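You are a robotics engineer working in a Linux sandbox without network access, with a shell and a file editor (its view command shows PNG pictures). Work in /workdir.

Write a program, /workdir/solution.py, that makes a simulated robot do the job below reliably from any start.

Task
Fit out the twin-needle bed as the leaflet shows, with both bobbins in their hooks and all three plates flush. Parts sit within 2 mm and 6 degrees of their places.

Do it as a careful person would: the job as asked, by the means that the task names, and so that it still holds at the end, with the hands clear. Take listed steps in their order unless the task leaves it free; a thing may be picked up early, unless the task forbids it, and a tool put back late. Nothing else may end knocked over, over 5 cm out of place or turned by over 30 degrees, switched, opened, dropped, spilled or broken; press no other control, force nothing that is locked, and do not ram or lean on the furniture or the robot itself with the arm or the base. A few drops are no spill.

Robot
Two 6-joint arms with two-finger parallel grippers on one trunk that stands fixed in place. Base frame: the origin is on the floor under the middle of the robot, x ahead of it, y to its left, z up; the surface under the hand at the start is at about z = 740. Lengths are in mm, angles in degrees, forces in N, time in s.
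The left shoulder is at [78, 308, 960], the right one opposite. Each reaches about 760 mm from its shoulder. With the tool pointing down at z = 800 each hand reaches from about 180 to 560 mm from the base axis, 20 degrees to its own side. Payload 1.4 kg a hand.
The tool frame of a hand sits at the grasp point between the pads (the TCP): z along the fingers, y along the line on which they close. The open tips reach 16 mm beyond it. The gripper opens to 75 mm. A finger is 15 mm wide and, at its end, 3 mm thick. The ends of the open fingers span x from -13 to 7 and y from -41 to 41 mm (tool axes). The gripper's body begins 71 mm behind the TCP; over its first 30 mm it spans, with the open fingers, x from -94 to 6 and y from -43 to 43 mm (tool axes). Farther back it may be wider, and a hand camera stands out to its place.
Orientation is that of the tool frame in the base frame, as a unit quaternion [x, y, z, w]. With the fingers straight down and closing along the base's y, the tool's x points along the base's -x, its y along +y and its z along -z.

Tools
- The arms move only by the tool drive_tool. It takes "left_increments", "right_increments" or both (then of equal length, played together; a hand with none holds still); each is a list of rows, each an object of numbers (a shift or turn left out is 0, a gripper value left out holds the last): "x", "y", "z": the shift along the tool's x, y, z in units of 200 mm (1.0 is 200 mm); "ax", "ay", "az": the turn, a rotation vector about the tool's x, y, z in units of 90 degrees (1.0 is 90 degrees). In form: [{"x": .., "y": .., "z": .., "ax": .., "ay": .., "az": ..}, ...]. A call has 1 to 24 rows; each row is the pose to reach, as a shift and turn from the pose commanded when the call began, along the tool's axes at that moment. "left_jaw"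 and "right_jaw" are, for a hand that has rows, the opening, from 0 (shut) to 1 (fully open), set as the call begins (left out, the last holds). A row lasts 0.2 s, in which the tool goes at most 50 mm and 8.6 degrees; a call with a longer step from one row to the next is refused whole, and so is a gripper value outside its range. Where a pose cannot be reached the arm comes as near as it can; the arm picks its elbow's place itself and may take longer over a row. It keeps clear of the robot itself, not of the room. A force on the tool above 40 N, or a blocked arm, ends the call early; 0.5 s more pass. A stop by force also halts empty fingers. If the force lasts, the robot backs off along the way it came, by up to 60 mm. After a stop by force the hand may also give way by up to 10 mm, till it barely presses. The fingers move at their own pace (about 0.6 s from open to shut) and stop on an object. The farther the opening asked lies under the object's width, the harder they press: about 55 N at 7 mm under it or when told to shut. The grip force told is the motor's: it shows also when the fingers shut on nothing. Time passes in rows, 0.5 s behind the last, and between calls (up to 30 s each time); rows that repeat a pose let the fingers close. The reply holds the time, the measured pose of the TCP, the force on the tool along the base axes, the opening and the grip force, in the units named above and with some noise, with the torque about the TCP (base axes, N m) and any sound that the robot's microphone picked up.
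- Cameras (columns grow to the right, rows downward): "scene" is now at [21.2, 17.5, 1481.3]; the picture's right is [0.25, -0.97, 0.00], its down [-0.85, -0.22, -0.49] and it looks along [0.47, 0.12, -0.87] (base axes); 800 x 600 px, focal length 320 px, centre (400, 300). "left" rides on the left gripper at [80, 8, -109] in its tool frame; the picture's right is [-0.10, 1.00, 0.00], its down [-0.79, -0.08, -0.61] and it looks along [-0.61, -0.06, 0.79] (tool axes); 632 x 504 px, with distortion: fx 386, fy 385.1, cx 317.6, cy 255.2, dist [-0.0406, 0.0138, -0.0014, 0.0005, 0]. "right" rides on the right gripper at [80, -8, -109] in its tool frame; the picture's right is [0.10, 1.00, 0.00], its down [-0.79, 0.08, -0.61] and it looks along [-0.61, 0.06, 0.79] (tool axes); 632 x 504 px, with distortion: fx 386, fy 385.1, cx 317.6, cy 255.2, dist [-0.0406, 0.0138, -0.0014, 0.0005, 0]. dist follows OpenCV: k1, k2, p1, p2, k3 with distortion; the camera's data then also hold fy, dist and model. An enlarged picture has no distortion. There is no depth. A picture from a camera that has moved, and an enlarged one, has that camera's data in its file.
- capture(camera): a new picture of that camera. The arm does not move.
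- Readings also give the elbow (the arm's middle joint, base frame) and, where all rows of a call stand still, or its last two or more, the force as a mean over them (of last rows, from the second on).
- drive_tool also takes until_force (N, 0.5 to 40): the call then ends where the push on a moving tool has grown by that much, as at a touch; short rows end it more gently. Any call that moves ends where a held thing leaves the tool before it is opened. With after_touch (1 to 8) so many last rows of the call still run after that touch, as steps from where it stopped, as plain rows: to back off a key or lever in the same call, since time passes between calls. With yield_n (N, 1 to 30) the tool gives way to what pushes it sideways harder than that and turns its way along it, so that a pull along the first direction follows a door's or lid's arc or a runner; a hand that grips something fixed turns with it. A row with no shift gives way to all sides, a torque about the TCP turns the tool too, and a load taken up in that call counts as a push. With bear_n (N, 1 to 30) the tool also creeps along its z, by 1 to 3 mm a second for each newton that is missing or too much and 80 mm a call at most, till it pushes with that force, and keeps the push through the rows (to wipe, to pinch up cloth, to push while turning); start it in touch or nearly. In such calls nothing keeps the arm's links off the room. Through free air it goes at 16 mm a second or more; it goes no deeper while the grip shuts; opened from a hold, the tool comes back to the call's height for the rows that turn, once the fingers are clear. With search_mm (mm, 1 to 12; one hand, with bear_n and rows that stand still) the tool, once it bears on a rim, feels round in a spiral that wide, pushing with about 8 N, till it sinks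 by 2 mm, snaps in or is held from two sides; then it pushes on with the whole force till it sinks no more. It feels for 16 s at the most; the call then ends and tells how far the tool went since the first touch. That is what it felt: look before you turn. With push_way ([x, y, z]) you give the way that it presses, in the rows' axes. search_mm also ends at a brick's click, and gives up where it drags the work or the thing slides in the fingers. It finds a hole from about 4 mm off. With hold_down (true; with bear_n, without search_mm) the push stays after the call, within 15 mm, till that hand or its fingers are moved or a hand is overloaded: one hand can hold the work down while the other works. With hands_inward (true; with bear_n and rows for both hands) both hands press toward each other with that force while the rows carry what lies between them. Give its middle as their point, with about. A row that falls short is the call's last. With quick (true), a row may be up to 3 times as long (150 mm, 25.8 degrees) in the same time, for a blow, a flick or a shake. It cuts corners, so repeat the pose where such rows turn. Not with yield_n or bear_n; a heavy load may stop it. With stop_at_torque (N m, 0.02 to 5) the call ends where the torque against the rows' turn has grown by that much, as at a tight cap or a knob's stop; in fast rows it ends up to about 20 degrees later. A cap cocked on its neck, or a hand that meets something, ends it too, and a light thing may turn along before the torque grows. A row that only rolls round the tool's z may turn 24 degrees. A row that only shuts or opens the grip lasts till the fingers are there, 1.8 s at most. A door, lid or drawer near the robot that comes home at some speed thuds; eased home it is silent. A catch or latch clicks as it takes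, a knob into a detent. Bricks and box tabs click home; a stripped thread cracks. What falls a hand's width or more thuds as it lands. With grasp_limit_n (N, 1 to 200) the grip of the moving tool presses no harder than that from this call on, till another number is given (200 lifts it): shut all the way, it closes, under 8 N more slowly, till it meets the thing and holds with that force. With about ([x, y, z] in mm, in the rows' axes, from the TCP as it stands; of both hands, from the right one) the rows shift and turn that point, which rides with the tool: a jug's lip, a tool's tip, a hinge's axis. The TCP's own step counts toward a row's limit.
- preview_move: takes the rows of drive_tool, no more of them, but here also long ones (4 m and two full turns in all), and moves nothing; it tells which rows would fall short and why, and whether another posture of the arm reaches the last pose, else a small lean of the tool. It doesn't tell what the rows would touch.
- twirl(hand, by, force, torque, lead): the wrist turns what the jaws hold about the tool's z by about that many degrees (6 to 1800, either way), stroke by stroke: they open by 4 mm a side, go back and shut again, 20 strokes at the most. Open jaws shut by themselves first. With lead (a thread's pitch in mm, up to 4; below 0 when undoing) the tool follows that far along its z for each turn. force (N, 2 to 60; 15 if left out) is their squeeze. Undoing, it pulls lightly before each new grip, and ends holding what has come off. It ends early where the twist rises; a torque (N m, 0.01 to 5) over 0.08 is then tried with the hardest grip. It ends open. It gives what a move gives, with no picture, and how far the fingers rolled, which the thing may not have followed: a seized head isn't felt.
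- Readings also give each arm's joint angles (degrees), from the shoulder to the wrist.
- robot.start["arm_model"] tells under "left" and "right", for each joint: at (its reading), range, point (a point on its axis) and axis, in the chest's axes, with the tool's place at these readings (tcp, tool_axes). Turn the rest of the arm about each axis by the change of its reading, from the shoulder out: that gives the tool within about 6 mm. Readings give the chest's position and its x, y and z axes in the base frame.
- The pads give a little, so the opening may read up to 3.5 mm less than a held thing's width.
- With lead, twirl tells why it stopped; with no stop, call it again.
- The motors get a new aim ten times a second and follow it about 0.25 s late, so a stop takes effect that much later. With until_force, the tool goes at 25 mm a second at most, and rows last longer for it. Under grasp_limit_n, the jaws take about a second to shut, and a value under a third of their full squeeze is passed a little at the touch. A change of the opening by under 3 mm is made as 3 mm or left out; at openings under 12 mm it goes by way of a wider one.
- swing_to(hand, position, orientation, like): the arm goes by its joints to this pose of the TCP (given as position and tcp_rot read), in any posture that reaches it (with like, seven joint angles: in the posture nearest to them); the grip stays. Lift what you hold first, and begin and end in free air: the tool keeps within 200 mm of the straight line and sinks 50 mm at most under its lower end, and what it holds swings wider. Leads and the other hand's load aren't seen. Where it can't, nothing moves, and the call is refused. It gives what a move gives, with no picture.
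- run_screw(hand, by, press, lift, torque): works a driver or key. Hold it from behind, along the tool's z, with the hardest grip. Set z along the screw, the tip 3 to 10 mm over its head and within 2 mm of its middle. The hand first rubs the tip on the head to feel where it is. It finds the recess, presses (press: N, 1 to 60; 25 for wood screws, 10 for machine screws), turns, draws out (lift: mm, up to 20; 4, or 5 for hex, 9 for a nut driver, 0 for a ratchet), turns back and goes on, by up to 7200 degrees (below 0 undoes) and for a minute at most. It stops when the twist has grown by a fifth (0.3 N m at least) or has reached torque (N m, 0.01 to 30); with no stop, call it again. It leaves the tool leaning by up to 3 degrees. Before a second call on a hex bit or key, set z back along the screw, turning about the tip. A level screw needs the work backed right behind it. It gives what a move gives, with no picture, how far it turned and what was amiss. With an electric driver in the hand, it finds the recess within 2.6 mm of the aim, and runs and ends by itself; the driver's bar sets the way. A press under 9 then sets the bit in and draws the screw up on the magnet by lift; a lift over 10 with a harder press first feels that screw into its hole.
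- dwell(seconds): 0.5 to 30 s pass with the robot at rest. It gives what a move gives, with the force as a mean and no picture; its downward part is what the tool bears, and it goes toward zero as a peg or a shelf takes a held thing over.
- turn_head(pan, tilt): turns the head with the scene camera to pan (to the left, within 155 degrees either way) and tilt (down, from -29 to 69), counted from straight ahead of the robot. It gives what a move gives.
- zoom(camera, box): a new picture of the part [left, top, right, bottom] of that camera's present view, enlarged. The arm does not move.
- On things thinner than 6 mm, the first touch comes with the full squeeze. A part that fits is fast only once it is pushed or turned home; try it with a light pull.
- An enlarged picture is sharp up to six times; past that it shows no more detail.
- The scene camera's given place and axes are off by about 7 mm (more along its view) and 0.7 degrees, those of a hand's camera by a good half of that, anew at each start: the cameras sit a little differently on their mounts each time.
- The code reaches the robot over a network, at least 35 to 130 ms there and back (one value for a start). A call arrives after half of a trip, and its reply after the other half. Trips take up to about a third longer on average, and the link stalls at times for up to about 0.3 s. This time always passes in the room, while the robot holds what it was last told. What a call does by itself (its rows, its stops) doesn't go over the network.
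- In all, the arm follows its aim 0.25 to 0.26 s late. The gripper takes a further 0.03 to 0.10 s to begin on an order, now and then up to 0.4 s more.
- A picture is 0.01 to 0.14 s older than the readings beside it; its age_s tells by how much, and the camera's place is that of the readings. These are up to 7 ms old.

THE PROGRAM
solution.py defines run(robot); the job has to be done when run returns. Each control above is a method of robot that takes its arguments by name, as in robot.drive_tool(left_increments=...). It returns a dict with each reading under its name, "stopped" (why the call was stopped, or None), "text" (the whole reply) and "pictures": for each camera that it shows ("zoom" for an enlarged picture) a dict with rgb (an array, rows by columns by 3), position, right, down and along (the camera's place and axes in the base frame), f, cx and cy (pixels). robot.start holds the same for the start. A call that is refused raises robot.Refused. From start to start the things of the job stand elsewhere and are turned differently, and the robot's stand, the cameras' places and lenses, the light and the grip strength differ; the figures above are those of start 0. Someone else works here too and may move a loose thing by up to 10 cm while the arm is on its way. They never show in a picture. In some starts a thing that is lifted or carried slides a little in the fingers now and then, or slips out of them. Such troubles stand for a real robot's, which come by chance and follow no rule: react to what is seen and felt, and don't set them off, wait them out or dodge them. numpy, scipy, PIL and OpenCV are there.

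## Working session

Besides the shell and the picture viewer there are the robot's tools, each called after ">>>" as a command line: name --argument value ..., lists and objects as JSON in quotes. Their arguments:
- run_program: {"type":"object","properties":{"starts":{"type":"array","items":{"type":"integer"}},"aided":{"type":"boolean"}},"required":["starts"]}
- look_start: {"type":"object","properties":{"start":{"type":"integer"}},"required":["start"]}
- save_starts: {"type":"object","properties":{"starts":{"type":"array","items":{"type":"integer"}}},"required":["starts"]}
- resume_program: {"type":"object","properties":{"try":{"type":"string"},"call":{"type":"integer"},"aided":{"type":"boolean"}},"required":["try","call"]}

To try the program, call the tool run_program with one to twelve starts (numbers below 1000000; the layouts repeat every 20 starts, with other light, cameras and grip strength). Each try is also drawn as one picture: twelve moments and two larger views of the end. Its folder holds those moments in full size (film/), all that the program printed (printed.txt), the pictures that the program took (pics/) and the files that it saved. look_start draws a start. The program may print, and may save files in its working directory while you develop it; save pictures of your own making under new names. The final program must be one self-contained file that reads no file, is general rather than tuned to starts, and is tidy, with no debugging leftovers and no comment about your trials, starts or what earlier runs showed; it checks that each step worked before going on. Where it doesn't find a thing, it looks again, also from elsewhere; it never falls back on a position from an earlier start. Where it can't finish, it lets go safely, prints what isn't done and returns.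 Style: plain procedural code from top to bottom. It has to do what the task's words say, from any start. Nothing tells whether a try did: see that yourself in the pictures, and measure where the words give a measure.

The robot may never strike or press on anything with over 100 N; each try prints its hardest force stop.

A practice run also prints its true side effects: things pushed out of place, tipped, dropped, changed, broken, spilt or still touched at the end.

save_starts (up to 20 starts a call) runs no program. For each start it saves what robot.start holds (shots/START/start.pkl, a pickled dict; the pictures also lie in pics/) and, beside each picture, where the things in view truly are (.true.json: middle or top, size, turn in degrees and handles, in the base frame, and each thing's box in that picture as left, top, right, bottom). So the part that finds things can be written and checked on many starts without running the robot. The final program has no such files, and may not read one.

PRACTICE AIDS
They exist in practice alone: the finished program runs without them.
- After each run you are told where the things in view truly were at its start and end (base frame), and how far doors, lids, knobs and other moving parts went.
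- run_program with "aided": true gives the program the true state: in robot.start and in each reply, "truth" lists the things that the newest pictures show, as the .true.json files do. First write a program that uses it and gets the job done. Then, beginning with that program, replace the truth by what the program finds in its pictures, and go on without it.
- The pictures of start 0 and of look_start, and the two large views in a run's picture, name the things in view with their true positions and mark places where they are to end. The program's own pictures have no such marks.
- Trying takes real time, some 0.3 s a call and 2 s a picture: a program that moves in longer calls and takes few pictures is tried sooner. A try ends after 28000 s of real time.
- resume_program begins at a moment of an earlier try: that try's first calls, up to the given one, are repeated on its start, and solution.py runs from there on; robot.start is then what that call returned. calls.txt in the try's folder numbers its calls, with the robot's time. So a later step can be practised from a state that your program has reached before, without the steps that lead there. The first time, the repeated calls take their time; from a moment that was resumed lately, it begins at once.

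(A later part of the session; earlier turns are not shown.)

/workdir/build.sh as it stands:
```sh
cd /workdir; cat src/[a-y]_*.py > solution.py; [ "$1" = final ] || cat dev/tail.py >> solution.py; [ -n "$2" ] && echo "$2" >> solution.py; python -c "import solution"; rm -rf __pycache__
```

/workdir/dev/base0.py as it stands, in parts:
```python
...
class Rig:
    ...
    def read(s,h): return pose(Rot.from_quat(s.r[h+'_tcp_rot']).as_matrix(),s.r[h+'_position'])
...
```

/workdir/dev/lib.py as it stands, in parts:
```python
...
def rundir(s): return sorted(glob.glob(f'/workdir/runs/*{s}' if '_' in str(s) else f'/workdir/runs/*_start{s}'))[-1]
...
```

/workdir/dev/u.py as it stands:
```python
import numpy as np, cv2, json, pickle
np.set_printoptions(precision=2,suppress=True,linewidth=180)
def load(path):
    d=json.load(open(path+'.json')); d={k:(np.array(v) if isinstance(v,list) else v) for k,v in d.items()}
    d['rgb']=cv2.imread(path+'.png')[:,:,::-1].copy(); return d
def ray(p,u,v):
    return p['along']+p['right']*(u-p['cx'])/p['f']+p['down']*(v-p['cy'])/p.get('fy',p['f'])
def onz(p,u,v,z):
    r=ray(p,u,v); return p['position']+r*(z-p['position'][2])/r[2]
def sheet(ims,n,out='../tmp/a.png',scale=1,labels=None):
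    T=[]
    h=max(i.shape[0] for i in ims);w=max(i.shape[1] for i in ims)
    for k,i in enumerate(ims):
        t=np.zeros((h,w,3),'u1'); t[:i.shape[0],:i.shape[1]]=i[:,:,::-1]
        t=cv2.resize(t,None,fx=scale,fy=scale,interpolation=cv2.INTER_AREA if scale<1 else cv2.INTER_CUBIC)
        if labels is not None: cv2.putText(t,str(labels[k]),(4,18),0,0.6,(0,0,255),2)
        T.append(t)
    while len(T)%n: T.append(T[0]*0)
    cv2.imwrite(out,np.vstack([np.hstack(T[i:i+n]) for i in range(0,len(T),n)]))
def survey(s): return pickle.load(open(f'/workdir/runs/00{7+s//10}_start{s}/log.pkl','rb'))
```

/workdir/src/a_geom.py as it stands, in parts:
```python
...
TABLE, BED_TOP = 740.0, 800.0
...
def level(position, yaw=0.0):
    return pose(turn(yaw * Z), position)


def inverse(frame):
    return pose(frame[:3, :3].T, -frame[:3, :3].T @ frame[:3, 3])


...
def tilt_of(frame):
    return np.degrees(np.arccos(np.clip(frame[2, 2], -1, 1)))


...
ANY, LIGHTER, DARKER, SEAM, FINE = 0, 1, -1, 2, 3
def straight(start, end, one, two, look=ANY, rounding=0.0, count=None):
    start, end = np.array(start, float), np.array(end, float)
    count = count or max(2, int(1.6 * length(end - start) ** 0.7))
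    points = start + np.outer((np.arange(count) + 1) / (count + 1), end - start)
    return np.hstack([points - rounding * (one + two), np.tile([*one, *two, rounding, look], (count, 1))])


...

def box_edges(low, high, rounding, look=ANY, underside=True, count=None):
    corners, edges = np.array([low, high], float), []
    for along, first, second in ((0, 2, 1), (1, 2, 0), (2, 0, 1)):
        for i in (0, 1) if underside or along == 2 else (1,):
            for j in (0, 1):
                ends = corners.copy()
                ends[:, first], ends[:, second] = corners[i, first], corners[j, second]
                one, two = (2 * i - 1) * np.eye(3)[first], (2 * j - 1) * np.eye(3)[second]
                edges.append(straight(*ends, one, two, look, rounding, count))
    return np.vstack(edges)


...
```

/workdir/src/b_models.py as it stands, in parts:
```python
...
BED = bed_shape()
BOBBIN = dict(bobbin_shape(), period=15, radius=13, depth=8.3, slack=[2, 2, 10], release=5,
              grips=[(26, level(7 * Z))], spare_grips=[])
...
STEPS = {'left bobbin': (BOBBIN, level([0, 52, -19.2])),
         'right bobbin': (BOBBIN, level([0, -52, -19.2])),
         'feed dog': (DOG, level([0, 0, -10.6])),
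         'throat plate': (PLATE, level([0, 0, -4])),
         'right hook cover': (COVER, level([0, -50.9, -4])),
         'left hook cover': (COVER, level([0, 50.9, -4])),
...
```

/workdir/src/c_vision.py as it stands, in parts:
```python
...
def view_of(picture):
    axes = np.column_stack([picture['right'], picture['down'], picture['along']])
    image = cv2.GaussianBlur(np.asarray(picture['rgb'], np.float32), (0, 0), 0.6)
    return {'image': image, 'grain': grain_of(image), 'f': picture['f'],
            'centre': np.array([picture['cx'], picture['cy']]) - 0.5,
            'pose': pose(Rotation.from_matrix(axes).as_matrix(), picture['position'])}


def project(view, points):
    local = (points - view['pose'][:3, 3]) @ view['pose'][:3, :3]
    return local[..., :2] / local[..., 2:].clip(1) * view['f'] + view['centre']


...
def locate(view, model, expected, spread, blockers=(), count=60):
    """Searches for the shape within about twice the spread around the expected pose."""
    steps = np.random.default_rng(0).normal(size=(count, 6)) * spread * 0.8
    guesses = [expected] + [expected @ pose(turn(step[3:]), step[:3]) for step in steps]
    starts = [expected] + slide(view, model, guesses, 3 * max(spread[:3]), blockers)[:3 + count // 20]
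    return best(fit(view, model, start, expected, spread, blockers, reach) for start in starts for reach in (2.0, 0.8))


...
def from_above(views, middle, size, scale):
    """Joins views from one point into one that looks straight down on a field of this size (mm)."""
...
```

```bash
cd /workdir && python - <<'EOF'
p='src/a_geom.py';s=open(p).read()
s=s.replace("def box_edges(low, high, rounding, look=ANY, underside=True, count=None):","def box_edges(low, high, rounding, count=None):")
s=s.replace("for i in (0, 1) if underside or along == 2 else (1,):","for i in (0, 1):")
s=s.replace("edges.append(straight(*ends, one, two, look, rounding, count))","edges.append(straight(*ends, one, two, ANY, rounding, count))")
open(p,'w').write(s)
EOF
cd dev && cat > t32.py <<'EOF'
from lib import *
ims=[];L=[]
for s in (66,67,68,69,70,73,62,72,43,51,44,45):
    d=rundir(s);ims.append(cv2.imread(d+'/pics/014_zoom.png')[:330,:,::-1]);L.append(s)
sheet(ims,3,labels=L,scale=.75)
EOF
python t32.py
```

```text
(no output)
```

View /workdir/tmp/a.png

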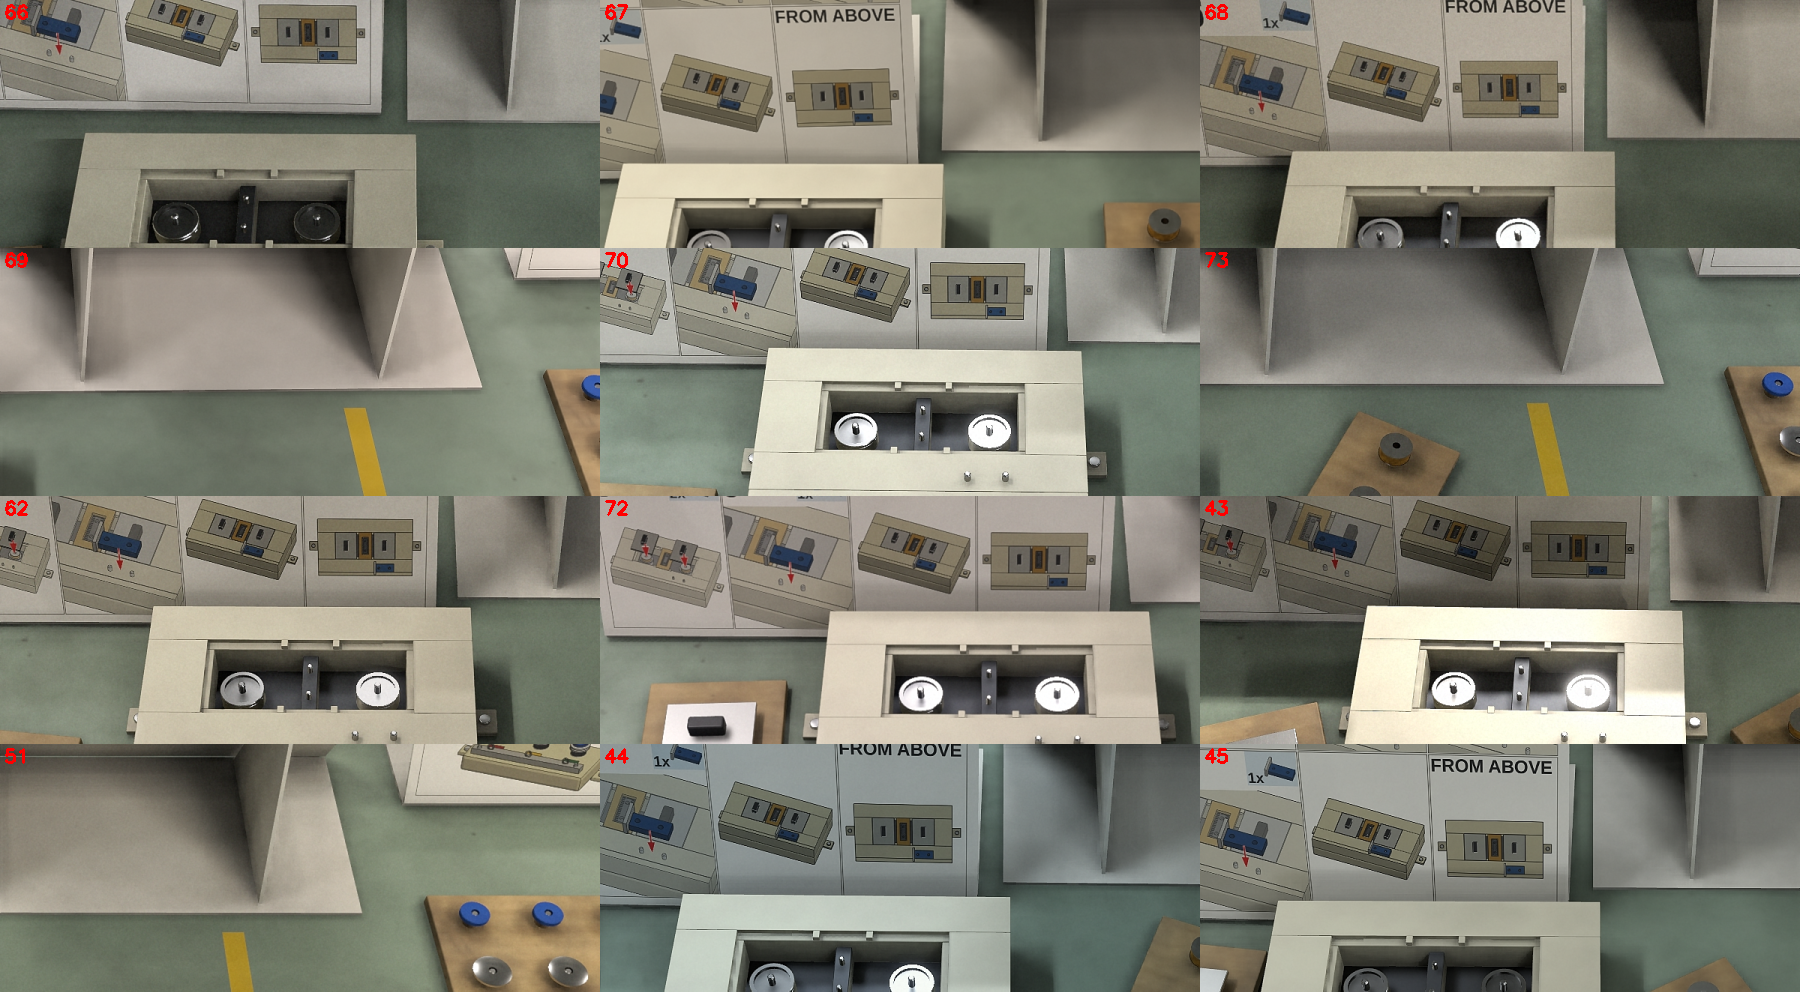

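```bash
cd /workdir && sh build.sh final && tail -14 solution.py && cp -r src tmp/src_v4 && md5sum solution.py
```

```text
def run(robot):
    job = {'robot': robot, 'arms': [new_arm(robot, hand) for hand in SIDES], 'levelling': np.eye(4), 'fitted': {}}
    for arm in job['arms']:
        take_aim(arm)
    if find_bed(job) and all(calibrate(job, arm) for arm in job['arms']):
        fit_out(job)
    else:
        print('The bed could not be made out.')
    for arm in job['arms']:
        park(arm)
    missing = [name for name in STEPS if name not in job['fitted']]
    print('Not fitted: ' + ', '.join(missing) if missing else 'The bed is fitted out.')
fc582327dc367ee2b35d0e8e58ed8423  solution.py
```

>>> run_program --starts '[54,55,56,57,58,59,60,61,63,64,65,71]'

```text
start 54: the program ran to its end; ended at 760 s after 475 calls; force stops 0; side effects: none; picture: runs/024_start54/film.png
truly, at the start (base frame, mm): topstitch bobbin middle [483.0, -124.0, 762.0], turned -121.0 degrees; hook cover middle [427.0, 323.0, 765.0], turned 10.0 degrees; topstitch bobbin middle [534.0, -155.0, 762.0], turned -121.0 degrees; hook cover middle [526.0, 341.0, 765.0], turned 10.0 degrees; twin feed dog middle [432.0, -92.0, 762.0], turned -31.0 degrees; brass throat plate middle [339.0, 307.0, 759.0], turned 10.0 degrees; edge guide middle [377.0, -58.0, 758.0], turned -121.0 degrees; plate board middle [437.0, 325.0, 748.0], turned -80.0 degrees; bobbin board middle [453.0, -105.0, 750.0], turned -121.0 degrees
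truly, at the end (base frame, mm): hook cover middle [550.0, 59.0, 804.0], turned -90.0 degrees; hook cover middle [550.0, 160.0, 804.0], turned -90.0 degrees; twin feed dog middle [550.0, 110.0, 794.0], turned 90.0 degrees; brass throat plate middle [550.0, 110.0, 798.0], turned 90.0 degrees; edge guide middle [491.0, 61.0, 809.0], turned -90.0 degrees; plate board middle [437.0, 325.0, 748.0], turned -80.0 degrees; tension disc middle [550.0, -515.0, 759.0], turned -90.0 degrees; tension disc middle [610.0, -515.0, 759.0], turned -90.0 degrees; bobbin board middle [453.0, -105.0, 750.0], turned -121.0 degrees; disc board middle [610.0, -575.0, 750.0], turned -90.0 degrees; felt washer middle [670.0, -515.0, 759.0], turned -90.0 degrees
truly, parts that move: blue kit box lid flap turns from 90 (shut) to 0 (open) degrees: 0 at the start, 0 to 0 on the way, 0 at the end
The bed is fitted out.

start 55: the program ran to its end; ended at 558 s after 401 calls; force stops 0; side effects: none; picture: runs/024_start55/film.png
truly, at the start (base frame, mm): topstitch bobbin middle [439.0, -101.0, 762.0], turned -124.0 degrees; hook cover middle [367.0, 279.0, 765.0], turned 12.0 degrees; topstitch bobbin middle [489.0, -134.0, 762.0], turned -124.0 degrees; hook cover middle [465.0, 300.0, 765.0], turned 12.0 degrees; twin feed dog middle [389.0, -68.0, 762.0], turned -34.0 degrees; brass throat plate middle [279.0, 260.0, 759.0], turned 12.0 degrees; edge guide middle [335.0, -31.0, 758.0], turned -124.0 degrees; bobbin board middle [410.0, -82.0, 750.0], turned -124.0 degrees; plate board middle [377.0, 281.0, 748.0], turned -78.0 degrees; tension disc middle [550.0, -515.0, 759.0], turned -90.0 degrees
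truly, at the end (base frame, mm): hook cover middle [550.0, 59.0, 804.0], turned 90.0 degrees; hook cover middle [550.0, 161.0, 804.0], turned 90.0 degrees; twin feed dog middle [550.0, 110.0, 794.0], turned 91.0 degrees; brass throat plate middle [550.0, 110.0, 798.0], turned 90.0 degrees; edge guide middle [491.0, 61.0, 809.0], turned -90.0 degrees; plate board middle [377.0, 281.0, 748.0], turned -78.0 degrees; tension disc middle [550.0, -515.0, 759.0], turned -90.0 degrees; tension disc middle [610.0, -515.0, 759.0], turned -90.0 degrees; disc board middle [610.0, -575.0, 750.0], turned -90.0 degrees; bobbin board middle [410.0, -81.0, 750.0], turned -124.0 degrees; felt washer middle [670.0, -515.0, 759.0], turned -90.0 degrees
truly, parts that move: blue kit box lid flap turns from 90 (shut) to 0 (open) degrees: 0 at the start, 0 to 0 on the way, 0 at the end
The bed is fitted out.

start 56: the program ran to its end; ended at 750 s after 522 calls; force stops 0; side effects: none; picture: runs/024_start56/film.png
truly, at the start (base frame, mm): topstitch bobbin middle [512.0, -153.0, 762.0], turned -90.0 degrees; hook cover middle [352.0, 339.0, 765.0], turned -6.0 degrees; topstitch bobbin middle [572.0, -154.0, 762.0], turned -90.0 degrees; hook cover middle [451.0, 328.0, 765.0], turned -6.0 degrees; twin feed dog middle [452.0, -153.0, 762.0], turned 0.0 degrees; brass throat plate middle [262.0, 348.0, 759.0], turned -6.0 degrees; edge guide middle [387.0, -152.0, 758.0], turned -90.0 degrees; bobbin board middle [477.0, -153.0, 750.0], turned -90.0 degrees; plate board middle [362.0, 338.0, 748.0], turned -96.0 degrees; tension disc middle [550.0, -515.0, 759.0], turned -90.0 degrees
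truly, at the end (base frame, mm): hook cover middle [550.0, 59.0, 804.0], turned -90.0 degrees; hook cover middle [550.0, 160.0, 804.0], turned -90.0 degrees; twin feed dog middle [550.0, 110.0, 794.0], turned 91.0 degrees; brass throat plate middle [550.0, 110.0, 798.0], turned -90.0 degrees; edge guide middle [491.0, 60.0, 809.0], turned -90.0 degrees; plate board middle [362.0, 338.0, 748.0], turned -96.0 degrees; tension disc middle [550.0, -515.0, 759.0], turned -90.0 degrees; tension disc middle [610.0, -515.0, 759.0], turned -90.0 degrees; bobbin board middle [477.0, -153.0, 750.0], turned -90.0 degrees; disc board middle [610.0, -575.0, 750.0], turned -90.0 degrees; felt washer middle [670.0, -515.0, 759.0], turned -90.0 degrees
truly, parts that move: blue kit box lid flap turns from 90 (shut) to 0 (open) degrees: 0 at the start, 0 to 0 on the way, 0 at the end
The bed is fitted out.

start 57: the program ran to its end; ended at 665 s after 482 calls; force stops 0; side effects: none; picture: runs/024_start57/film.png
truly, at the start (base frame, mm): topstitch bobbin middle [525.0, -214.0, 762.0], turned -108.0 degrees; hook cover middle [389.0, 238.0, 765.0], turned 15.0 degrees; topstitch bobbin middle [582.0, -232.0, 762.0], turned -108.0 degrees; hook cover middle [485.0, 265.0, 765.0], turned 15.0 degrees; twin feed dog middle [468.0, -195.0, 762.0], turned -18.0 degrees; brass throat plate middle [302.0, 214.0, 759.0], turned 15.0 degrees; edge guide middle [406.0, -174.0, 758.0], turned -108.0 degrees; bobbin board middle [492.0, -203.0, 750.0], turned -108.0 degrees; plate board middle [398.0, 241.0, 748.0], turned -75.0 degrees
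truly, at the end (base frame, mm): hook cover middle [550.0, 9.0, 804.0], turned 90.0 degrees; hook cover middle [550.0, 110.0, 804.0], turned 90.0 degrees; twin feed dog middle [550.0, 60.0, 794.0], turned 89.0 degrees; brass throat plate middle [550.0, 60.0, 798.0], turned 90.0 degrees; edge guide middle [491.0, 10.0, 809.0], turned -90.0 degrees; plate board middle [398.0, 241.0, 748.0], turned -75.0 degrees; tension disc middle [550.0, -565.0, 759.0], turned -90.0 degrees; bobbin board middle [491.0, -203.0, 750.0], turned -108.0 degrees; tension disc middle [610.0, -565.0, 759.0], turned -90.0 degrees; disc board middle [610.0, -625.0, 750.0], turned -90.0 degrees; felt washer middle [670.0, -565.0, 759.0], turned -90.0 degrees
truly, parts that move: blue kit box lid flap turns from 90 (shut) to 0 (open) degrees: 0 at the start, 0 to 0 on the way, 0 at the end
The bed is fitted out.

start 58: the program ran to its end; ended at 598 s after 430 calls; force stops 0; side effects: none; picture: runs/024_start58/film.png
truly, at the start (base frame, mm): topstitch bobbin middle [423.0, -68.0, 762.0], turned -113.0 degrees; hook cover middle [423.0, 412.0, 765.0], turned 4.0 degrees; topstitch bobbin middle [479.0, -91.0, 762.0], turned -113.0 degrees; hook cover middle [523.0, 419.0, 765.0], turned 4.0 degrees; twin feed dog middle [368.0, -45.0, 762.0], turned -23.0 degrees; brass throat plate middle [333.0, 406.0, 759.0], turned 4.0 degrees; edge guide middle [308.0, -19.0, 758.0], turned -113.0 degrees; plate board middle [433.0, 412.0, 748.0], turned -86.0 degrees; tension disc middle [550.0, -465.0, 759.0], turned -90.0 degrees; tension disc middle [610.0, -465.0, 759.0], turned -90.0 degrees
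truly, at the end (base frame, mm): hook cover middle [550.0, 109.0, 804.0], turned -90.0 degrees; hook cover middle [550.0, 210.0, 804.0], turned -90.0 degrees; twin feed dog middle [550.0, 160.0, 794.0], turned 90.0 degrees; brass throat plate middle [550.0, 160.0, 798.0], turned -90.0 degrees; edge guide middle [491.0, 111.0, 809.0], turned -91.0 degrees; plate board middle [433.0, 412.0, 748.0], turned -86.0 degrees; tension disc middle [550.0, -465.0, 759.0], turned -90.0 degrees; tension disc middle [610.0, -465.0, 759.0], turned -90.0 degrees; disc board middle [610.0, -525.0, 750.0], turned -90.0 degrees; felt washer middle [670.0, -465.0, 759.0], turned -90.0 degrees
truly, parts that move: blue kit box lid flap turns from 90 (shut) to 0 (open) degrees: 0 at the start, 0 to 0 on the way, 0 at the end
The bed is fitted out.

start 59: the program ran to its end; ended at 573 s after 419 calls; force stops 0; side effects: none; picture: runs/024_start59/film.png
truly, at the start (base frame, mm): topstitch bobbin middle [485.0, -241.0, 762.0], turned -82.0 degrees; hook cover middle [426.0, 276.0, 765.0], turned -1.0 degrees; topstitch bobbin middle [545.0, -233.0, 762.0], turned -82.0 degrees; hook cover middle [525.0, 274.0, 765.0], turned -1.0 degrees; twin feed dog middle [426.0, -249.0, 762.0], turned 8.0 degrees; brass throat plate middle [336.0, 278.0, 759.0], turned -1.0 degrees; edge guide middle [361.0, -257.0, 758.0], turned -82.0 degrees; plate board middle [435.0, 276.0, 748.0], turned -91.0 degrees; bobbin board middle [451.0, -245.0, 750.0], turned -82.0 degrees
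truly, at the end (base frame, mm): hook cover middle [550.0, 61.0, 804.0], turned -90.0 degrees; hook cover middle [550.0, -41.0, 804.0], turned -90.0 degrees; twin feed dog middle [550.0, 10.0, 794.0], turned -90.0 degrees; brass throat plate middle [550.0, 10.0, 798.0], turned -90.0 degrees; edge guide middle [491.0, -40.0, 809.0], turned -90.0 degrees; plate board middle [435.0, 276.0, 748.0], turned -91.0 degrees; bobbin board middle [451.0, -246.0, 750.0], turned -83.0 degrees; tension disc middle [550.0, -615.0, 759.0], turned -90.0 degrees; tension disc middle [610.0, -615.0, 759.0], turned -90.0 degrees
truly, parts that move: blue kit box lid flap turns from 90 (shut) to 0 (open) degrees: 0 at the start, 0 to 0 on the way, 0 at the end
The bed is fitted out.

start 60: the program ran to its end; ended at 701 s after 501 calls; force stops 0; side effects: none; picture: runs/024_start60/film.png
truly, at the start (base frame, mm): topstitch bobbin middle [446.0, -135.0, 762.0], turned -98.0 degrees; hook cover middle [406.0, 342.0, 765.0], turned 3.0 degrees; topstitch bobbin middle [506.0, -142.0, 762.0], turned -98.0 degrees; hook cover middle [506.0, 347.0, 765.0], turned 3.0 degrees; twin feed dog middle [387.0, -127.0, 762.0], turned -8.0 degrees; brass throat plate middle [316.0, 338.0, 759.0], turned 3.0 degrees; edge guide middle [322.0, -117.0, 758.0], turned -98.0 degrees; bobbin board middle [411.0, -130.0, 750.0], turned -98.0 degrees; plate board middle [416.0, 343.0, 748.0], turned -87.0 degrees; tension disc middle [550.0, -515.0, 759.0], turned -90.0 degrees
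truly, at the end (base frame, mm): hook cover middle [550.0, 160.0, 804.0], turned -90.0 degrees; hook cover middle [550.0, 59.0, 804.0], turned -90.0 degrees; twin feed dog middle [550.0, 110.0, 794.0], turned 90.0 degrees; brass throat plate middle [550.0, 110.0, 798.0], turned -90.0 degrees; edge guide middle [491.0, 61.0, 809.0], turned -90.0 degrees; plate board middle [416.0, 343.0, 748.0], turned -87.0 degrees; tension disc middle [550.0, -515.0, 759.0], turned -90.0 degrees; tension disc middle [610.0, -515.0, 759.0], turned -90.0 degrees; bobbin board middle [411.0, -130.0, 750.0], turned -98.0 degrees; disc board middle [610.0, -575.0, 750.0], turned -90.0 degrees; felt washer middle [670.0, -515.0, 759.0], turned -90.0 degrees
truly, parts that move: blue kit box lid flap turns from 90 (shut) to 0 (open) degrees: 0 at the start, 0 to 0 on the way, 0 at the end
The bed is fitted out.

start 61: the program ran to its end; ended at 831 s after 572 calls; force stops 0; side effects: none; picture: runs/024_start61/film.png
truly, at the start (base frame, mm): topstitch bobbin middle [497.0, -155.0, 762.0], turned -104.0 degrees; hook cover middle [465.0, 282.0, 765.0], turned -1.0 degrees; topstitch bobbin middle [555.0, -170.0, 762.0], turned -104.0 degrees; hook cover middle [565.0, 280.0, 765.0], turned -1.0 degrees; twin feed dog middle [439.0, -140.0, 762.0], turned -14.0 degrees; brass throat plate middle [375.0, 284.0, 759.0], turned -1.0 degrees; edge guide middle [376.0, -124.0, 758.0], turned -104.0 degrees; bobbin board middle [463.0, -146.0, 750.0], turned -104.0 degrees; plate board middle [475.0, 282.0, 748.0], turned -91.0 degrees
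truly, at the end (base frame, mm): hook cover middle [550.0, 9.0, 804.0], turned -90.0 degrees; hook cover middle [550.0, 110.0, 804.0], turned 90.0 degrees; twin feed dog middle [550.0, 60.0, 794.0], turned 90.0 degrees; brass throat plate middle [550.0, 60.0, 798.0], turned -90.0 degrees; edge guide middle [491.0, 10.0, 809.0], turned -90.0 degrees; plate board middle [475.0, 282.0, 748.0], turned -91.0 degrees; tension disc middle [550.0, -565.0, 759.0], turned -90.0 degrees; tension disc middle [610.0, -565.0, 759.0], turned -90.0 degrees; bobbin board middle [463.0, -146.0, 750.0], turned -104.0 degrees; disc board middle [610.0, -625.0, 750.0], turned -90.0 degrees; felt washer middle [670.0, -565.0, 759.0], turned -90.0 degrees
truly, parts that move: blue kit box lid flap turns from 90 (shut) to 0 (open) degrees: 0 at the start, 0 to 0 on the way, 0 at the end
The bed is fitted out.

start 63: the program ran to its end; ended at 621 s after 415 calls; force stops 0; side effects: none; picture: runs/024_start63/film.png
truly, at the start (base frame, mm): topstitch bobbin middle [539.0, -195.0, 762.0], turned -56.0 degrees; hook cover middle [444.0, 232.0, 765.0], turned 17.0 degrees; topstitch bobbin middle [588.0, -161.0, 762.0], turned -56.0 degrees; hook cover middle [540.0, 262.0, 765.0], turned 17.0 degrees; twin feed dog middle [489.0, -229.0, 762.0], turned 34.0 degrees; brass throat plate middle [358.0, 206.0, 759.0], turned 17.0 degrees; edge guide middle [435.0, -264.0, 758.0], turned -56.0 degrees; bobbin board middle [509.0, -215.0, 750.0], turned -56.0 degrees; plate board middle [454.0, 235.0, 748.0], turned -73.0 degrees
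truly, at the end (base frame, mm): hook cover middle [600.0, 9.0, 804.0], turned 90.0 degrees; hook cover middle [600.0, 111.0, 804.0], turned 90.0 degrees; twin feed dog middle [600.0, 60.0, 794.0], turned 90.0 degrees; brass throat plate middle [600.0, 60.0, 798.0], turned 90.0 degrees; edge guide middle [541.0, 11.0, 809.0], turned -90.0 degrees; plate board middle [454.0, 235.0, 748.0], turned -73.0 degrees; bobbin board middle [509.0, -215.0, 750.0], turned -56.0 degrees; tension disc middle [600.0, -565.0, 759.0], turned -90.0 degrees; tension disc middle [660.0, -565.0, 759.0], turned -90.0 degrees
truly, parts that move: blue kit box lid flap turns from 90 (shut) to 0 (open) degrees: 0 at the start, 0 to 0 on the way, 0 at the end
The bed is fitted out.

start 64: the program ran to its end; ended at 749 s after 473 calls; force stops 0; side effects: none; picture: runs/024_start64/film.png
truly, at the start (base frame, mm): topstitch bobbin middle [542.0, -146.0, 762.0], turned -112.0 degrees; hook cover middle [362.0, 270.0, 765.0], turned 22.0 degrees; topstitch bobbin middle [597.0, -168.0, 762.0], turned -112.0 degrees; hook cover middle [455.0, 307.0, 765.0], turned 22.0 degrees; twin feed dog middle [486.0, -124.0, 762.0], turned -22.0 degrees; brass throat plate middle [279.0, 237.0, 759.0], turned 22.0 degrees; edge guide middle [426.0, -100.0, 758.0], turned -112.0 degrees; plate board middle [372.0, 274.0, 748.0], turned -68.0 degrees; bobbin board middle [509.0, -133.0, 750.0], turned -112.0 degrees
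truly, at the end (base frame, mm): topstitch bobbin middle [549.0, 162.0, 787.0], turned -71.0 degrees; hook cover middle [550.0, 59.0, 804.0], turned 90.0 degrees; topstitch bobbin middle [550.0, 58.0, 787.0], turned -82.0 degrees; hook cover middle [550.0, 161.0, 804.0], turned 90.0 degrees; twin feed dog middle [550.0, 111.0, 794.0], turned 90.0 degrees; brass throat plate middle [550.0, 110.0, 798.0], turned 90.0 degrees; edge guide middle [491.0, 61.0, 809.0], turned -90.0 degrees; plate board middle [372.0, 274.0, 748.0], turned -68.0 degrees; tension disc middle [550.0, -515.0, 759.0], turned -90.0 degrees; tension disc middle [610.0, -515.0, 759.0], turned -90.0 degrees; bobbin board middle [509.0, -133.0, 750.0], turned -112.0 degrees; disc board middle [610.0, -575.0, 750.0], turned -90.0 degrees; felt washer middle [670.0, -515.0, 759.0], turned -90.0 degrees
truly, parts that move: blue kit box lid flap turns from 90 (shut) to 0 (open) degrees: 0 at the start, 0 to 0 on the way, 0 at the end
The bed is fitted out.

start 65: the program ran to its end; ended at 566 s after 394 calls; force stops 0; side effects: none; picture: runs/024_start65/film.png
truly, at the start (base frame, mm): topstitch bobbin middle [503.0, -125.0, 762.0], turned -60.0 degrees; hook cover middle [459.0, 327.0, 765.0], turned -7.0 degrees; topstitch bobbin middle [555.0, -95.0, 762.0], turned -60.0 degrees; hook cover middle [558.0, 315.0, 765.0], turned -7.0 degrees; twin feed dog middle [451.0, -154.0, 762.0], turned 30.0 degrees; brass throat plate middle [370.0, 338.0, 759.0], turned -7.0 degrees; edge guide middle [394.0, -186.0, 758.0], turned -60.0 degrees; bobbin board middle [472.0, -142.0, 750.0], turned -60.0 degrees; plate board middle [469.0, 326.0, 748.0], turned -97.0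 degrees; tension disc middle [550.0, -515.0, 759.0], turned -90.0 degrees
truly, at the end (base frame, mm): hook cover middle [550.0, 59.0, 804.0], turned -90.0 degrees; hook cover middle [550.0, 160.0, 804.0], turned -90.0 degrees; twin feed dog middle [550.0, 110.0, 794.0], turned 90.0 degrees; brass throat plate middle [550.0, 110.0, 798.0], turned -90.0 degrees; edge guide middle [491.0, 61.0, 809.0], turned -91.0 degrees; plate board middle [469.0, 326.0, 748.0], turned -97.0 degrees; tension disc middle [550.0, -515.0, 759.0], turned -90.0 degrees; tension disc middle [610.0, -515.0, 759.0], turned -90.0 degrees; bobbin board middle [472.0, -142.0, 750.0], turned -60.0 degrees; disc board middle [610.0, -575.0, 750.0], turned -90.0 degrees; felt washer middle [670.0, -515.0, 759.0], turned -90.0 degrees
truly, parts that move: blue kit box lid flap turns from 90 (shut) to 0 (open) degrees: 0 at the start, 0 to 0 on the way, 0 at the end
The bed is fitted out.

start 71: the program ran to its end; ended at 487 s after 356 calls; force stops 0; side effects: none; picture: runs/024_start71/film.png
truly, at the start (base frame, mm): topstitch bobbin middle [488.0, 4.0, 762.0], turned -97.0 degrees; hook cover middle [434.0, 427.0, 765.0], turned 10.0 degrees; topstitch bobbin middle [548.0, -3.0, 762.0], turned -97.0 degrees; hook cover middle [533.0, 444.0, 765.0], turned 10.0 degrees; twin feed dog middle [429.0, 11.0, 762.0], turned -7.0 degrees; brass throat plate middle [346.0, 411.0, 759.0], turned 10.0 degrees; edge guide middle [364.0, 20.0, 758.0], turned -97.0 degrees; bobbin board middle [454.0, 8.0, 750.0], turned -97.0 degrees; plate board middle [444.0, 429.0, 748.0], turned -80.0 degrees; tension disc middle [550.0, -415.0, 759.0], turned -90.0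 degrees; leaflet middle [749.0, 320.0, 873.0], turned -90.0 degrees
truly, at the end (base frame, mm): topstitch bobbin middle [549.0, 262.0, 787.0], turned -66.0 degrees; hook cover middle [550.0, 159.0, 804.0], turned -90.0 degrees; topstitch bobbin middle [550.0, 159.0, 787.0], turned -94.0 degrees; hook cover middle [550.0, 261.0, 804.0], turned -90.0 degrees; twin feed dog middle [550.0, 210.0, 794.0], turned 90.0 degrees; brass throat plate middle [550.0, 210.0, 798.0], turned -90.0 degrees; edge guide middle [491.0, 161.0, 809.0], turned -89.0 degrees; plate board middle [444.0, 429.0, 748.0], turned -80.0 degrees; tension disc middle [550.0, -415.0, 759.0], turned -90.0 degrees; tension disc middle [610.0, -415.0, 759.0], turned -90.0 degrees; disc board middle [610.0, -475.0, 750.0], turned -90.0 degrees; felt washer middle [670.0, -415.0, 759.0], turned -90.0 degrees; leaflet middle [749.0, 320.0, 873.0], turned -90.0 degrees
truly, parts that move: blue kit box lid flap turns from 90 (shut) to 0 (open) degrees: 0 at the start, 0 to 0 on the way, 0 at the end
The bed is fitted out.
```

```bash
cd /workdir/dev && cat > fin.py <<'EOF'
from lib import *
from u import load
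import sys,os
def surveys(d):
    P=sorted(glob.glob(d+'/pics/*.png'),key=lambda p:int(os.path.basename(p).split('_')[0]))
    C=[l.split() for l in open(d+'/calls.txt')];caps=[c for c in C if c[-1]=='capture'];out=[]
    for i,p in enumerate(P):
        if p.endswith('scene.png') and not os.path.basename(p).startswith('000'):
            out.append((caps[len(out)],[q[:-4] for q in P[i+1:i+7]]))
    return out,C
if __name__=='__main__':
    ims=[];L=[]
    for a in sys.argv[1:]:
        s,bx,by=a.split(':');d=rundir(s);S,C=surveys(d);bed=level([float(bx),float(by),BED_TOP]);keep=None
        for c,Zs in S[1:]:
            v=view_of(load(Zs[4]));sup,b=locate(v,BED,bed,[8,8,8,1,1,1],count=100);sup,b=locate(v,BED,b,[2,2,2,.5,.5,.5])
            bl=[(BED['solids'],b,0)];r=[]
            for n in('left bobbin','right bobbin'):
                seat=b@STEPS[n][1];q,f=locate(v,BOBBIN,seat,[3,3,.5,2,2,1],bl);r.append((q,(f-seat)[:3,3],tilt_of(inverse(seat)@f)))
            if min(r[0][0],r[1][0])>.33: keep=(c,r,v,b)
        c,r,v,b=keep;u,w=project(v,b[:3,3]).astype(int);im=np.pad(v['image'],((200,200),(200,200),(0,0)));ims.append(im[w+200-80:w+200+80,u+200-160:u+200+160].astype('u1'));L.append(s)
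        print(s,'surveys at',[int(c[0]) for c,_ in S],'| call',c[0],' '.join('sup %.2f %s tilt %.1f'%(q,e.round(1),t) for q,e,t in r),flush=True)
    sheet(ims,4,labels=L,scale=1.3)
EOF
python fin.py 54:550:110 55:550:110 56:550:110 57:550:60 58:550:160 59:550:10 60:550:110 61:550:60 63:600:60 64:550:110 65:550:110 71:550:210
```

```text
54 surveys at [8, 26, 70, 109, 154, 204, 231, 238, 259, 266, 318, 363, 421, 469] | call 318 sup 0.78 [ 0.1 -0.  -0.1] tilt 0.3 sup 0.73 [-0.   0.2 -0.1] tilt 0.1
55 surveys at [8, 26, 67, 109, 156, 211, 231, 315, 355, 395] | call 231 sup 0.76 [ 0.   0.2 -0. ] tilt 0.5 sup 0.71 [ 0.   0.3 -0.1] tilt 0.3
56 surveys at [8, 26, 58, 104, 145, 221, 273, 415, 469, 516] | call 273 sup 0.77 [ 0.3  0.3 -0.1] tilt 0.2 sup 0.66 [ 0.2  0.5 -0. ] tilt 0.3
57 surveys at [8, 26, 92, 143, 218, 294, 352, 433, 476] | call 294 sup 0.76 [ 0.2 -0.3 -0.1] tilt 0.2 sup 0.69 [ 0.1  0.4 -0. ] tilt 0.1
58 surveys at [8, 26, 72, 114, 158, 199, 239, 367, 424] | call 199 sup 0.78 [ 0.   0.5 -0. ] tilt 0.7 sup 0.71 [ 0.  -0.  -0.1] tilt 0.3
59 surveys at [8, 25, 81, 140, 197, 242, 322, 371, 413] | call 242 sup 0.65 [ 0.6 -0.2 -0. ] tilt 1.0 sup 0.65 [-0.   0.  -0.1] tilt 0.8
60 surveys at [8, 26, 75, 142, 194, 246, 310, 450, 495] | call 246 sup 0.75 [ 0.2  0.2 -0. ] tilt 0.9 sup 0.66 [ 0.2  0.3 -0. ] tilt 1.1
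61 surveys at [8, 26, 90, 145, 229, 270, 323, 522, 566] | call 270 sup 0.74 [ 0.   0.3 -0.1] tilt 0.3 sup 0.70 [-0.2 -0.  -0. ] tilt 0.1
63 surveys at [8, 26, 89, 152, 216, 264, 322, 368, 409] | call 264 sup 0.74 [ 0.1  0.1 -0. ] tilt 0.8 sup 0.75 [ 0.2 -0.2 -0. ] tilt 0.7
64 surveys at [8, 26, 89, 135, 178, 239, 290, 346, 399, 422, 467] | call 290 sup 0.74 [ 0.3  0.5 -0. ] tilt 1.2 sup 0.68 [ 0.2 -0.1 -0. ] tilt 1.1
65 surveys at [8, 26, 72, 127, 176, 240, 292, 339, 388] | call 240 sup 0.67 [0.5 0.4 0. ] tilt 1.2 sup 0.54 [0.4 0.5 0. ] tilt 1.5
71 surveys at [8, 26, 70, 122, 169, 212, 255, 309, 350] | call 212 sup 0.74 [ 0.1 -0.1 -0.1] tilt 0.5 sup 0.74 [ 0.9  0.4 -0. ] tilt 0.3
```

View /workdir/tmp/a.png

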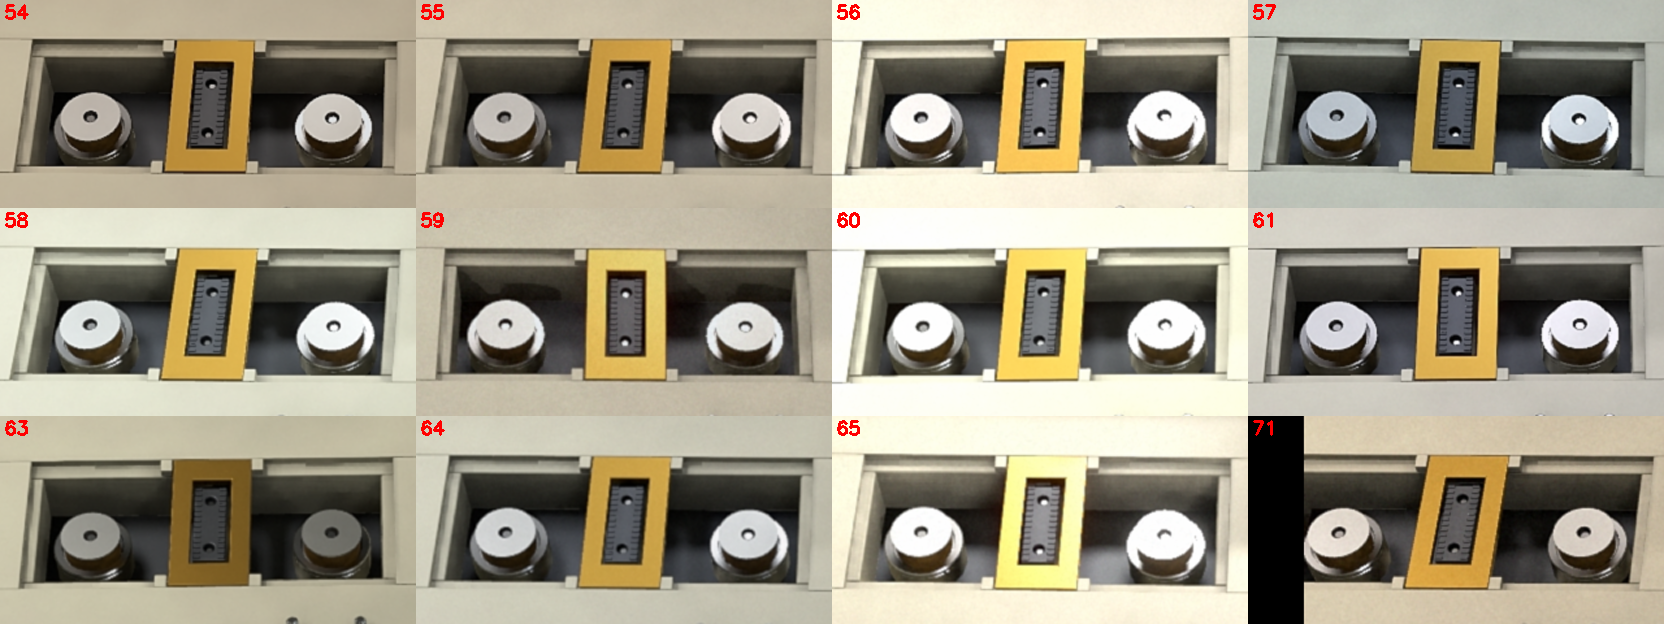

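```bash
cd /workdir/dev && cat > fin2.py <<'EOF'
from fin import *
ims=[];L=[]
for a in sys.argv[1:]:
    s,cs=a.split(':');S,C=surveys(rundir(s))
    for c,Zs in S:
        if c[0] in cs.split(','):
            v=from_above([view_of(load(z)) for z in Zs],[450,75,TABLE],[480,800],.75);ims.append(v['image'].clip(0,255).astype('u1'));L.append(s+':'+c[0])
sheet(ims,3,labels=L)
EOF
python fin2.py 54:204,231,238,259,266,318 55:156,211,231 56:26,58,104 64:135,178,239,346,399,422
```

```text
(no output)
```

View /workdir/tmp/a.png

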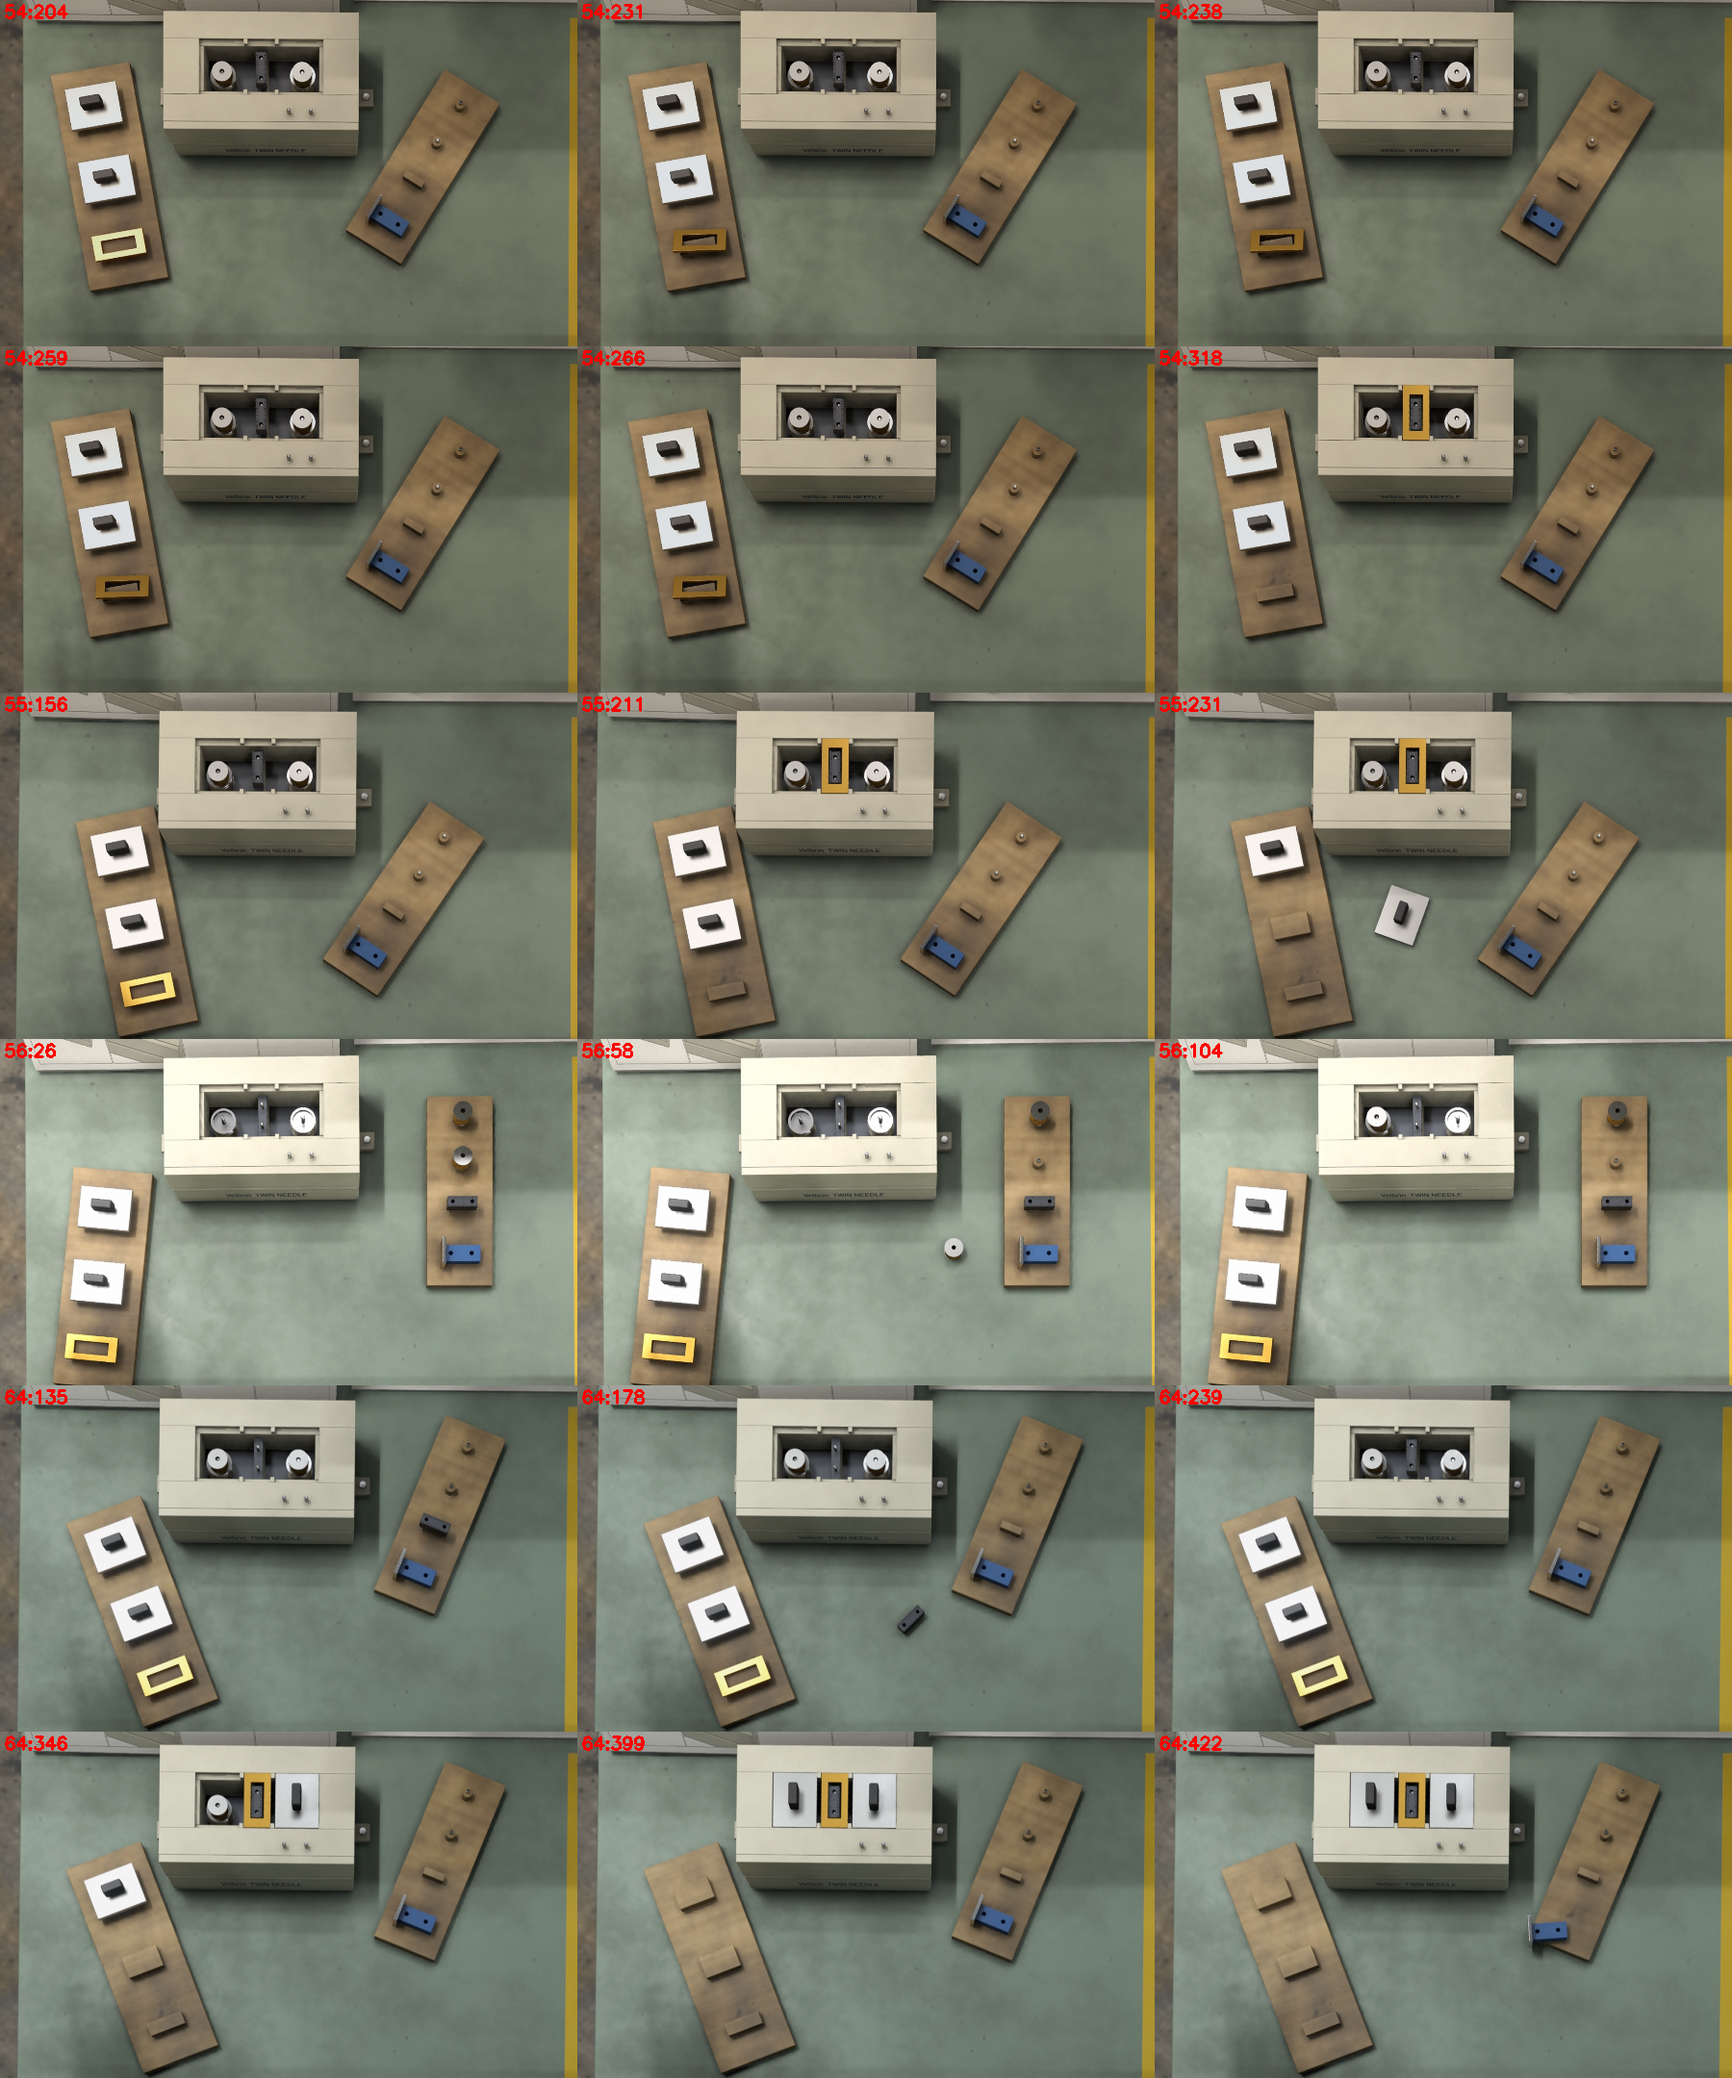

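```bash
cd /workdir/dev && cat > fin3.py <<'EOF'
from fin import *
s,a,b,st=sys.argv[1],*map(int,sys.argv[2:5]);d=rundir(s)
Zc=[int(l.split()[0]) for l in open(d+'/calls.txt') if l.split()[-1]=='zoom'];P=sorted(glob.glob(d+'/pics/*_zoom.png'),key=lambda p:int(p.split('/')[-1].split('_')[0]))
sel=[(c,p) for c,p in zip(Zc,P) if a<=c<=b]
if len(sys.argv)>5: sel=[(c,p) for c,p in sel if load(p[:-4])['f']>float(sys.argv[5])]
sel=sel[::st];print(len(sel))
sheet([cv2.imread(p)[:,:,::-1] for c,p in sel],6,labels=[c for c,p in sel],scale=.46)
EOF
python fin3.py 61 331 521 1 700
```

```text
33
```

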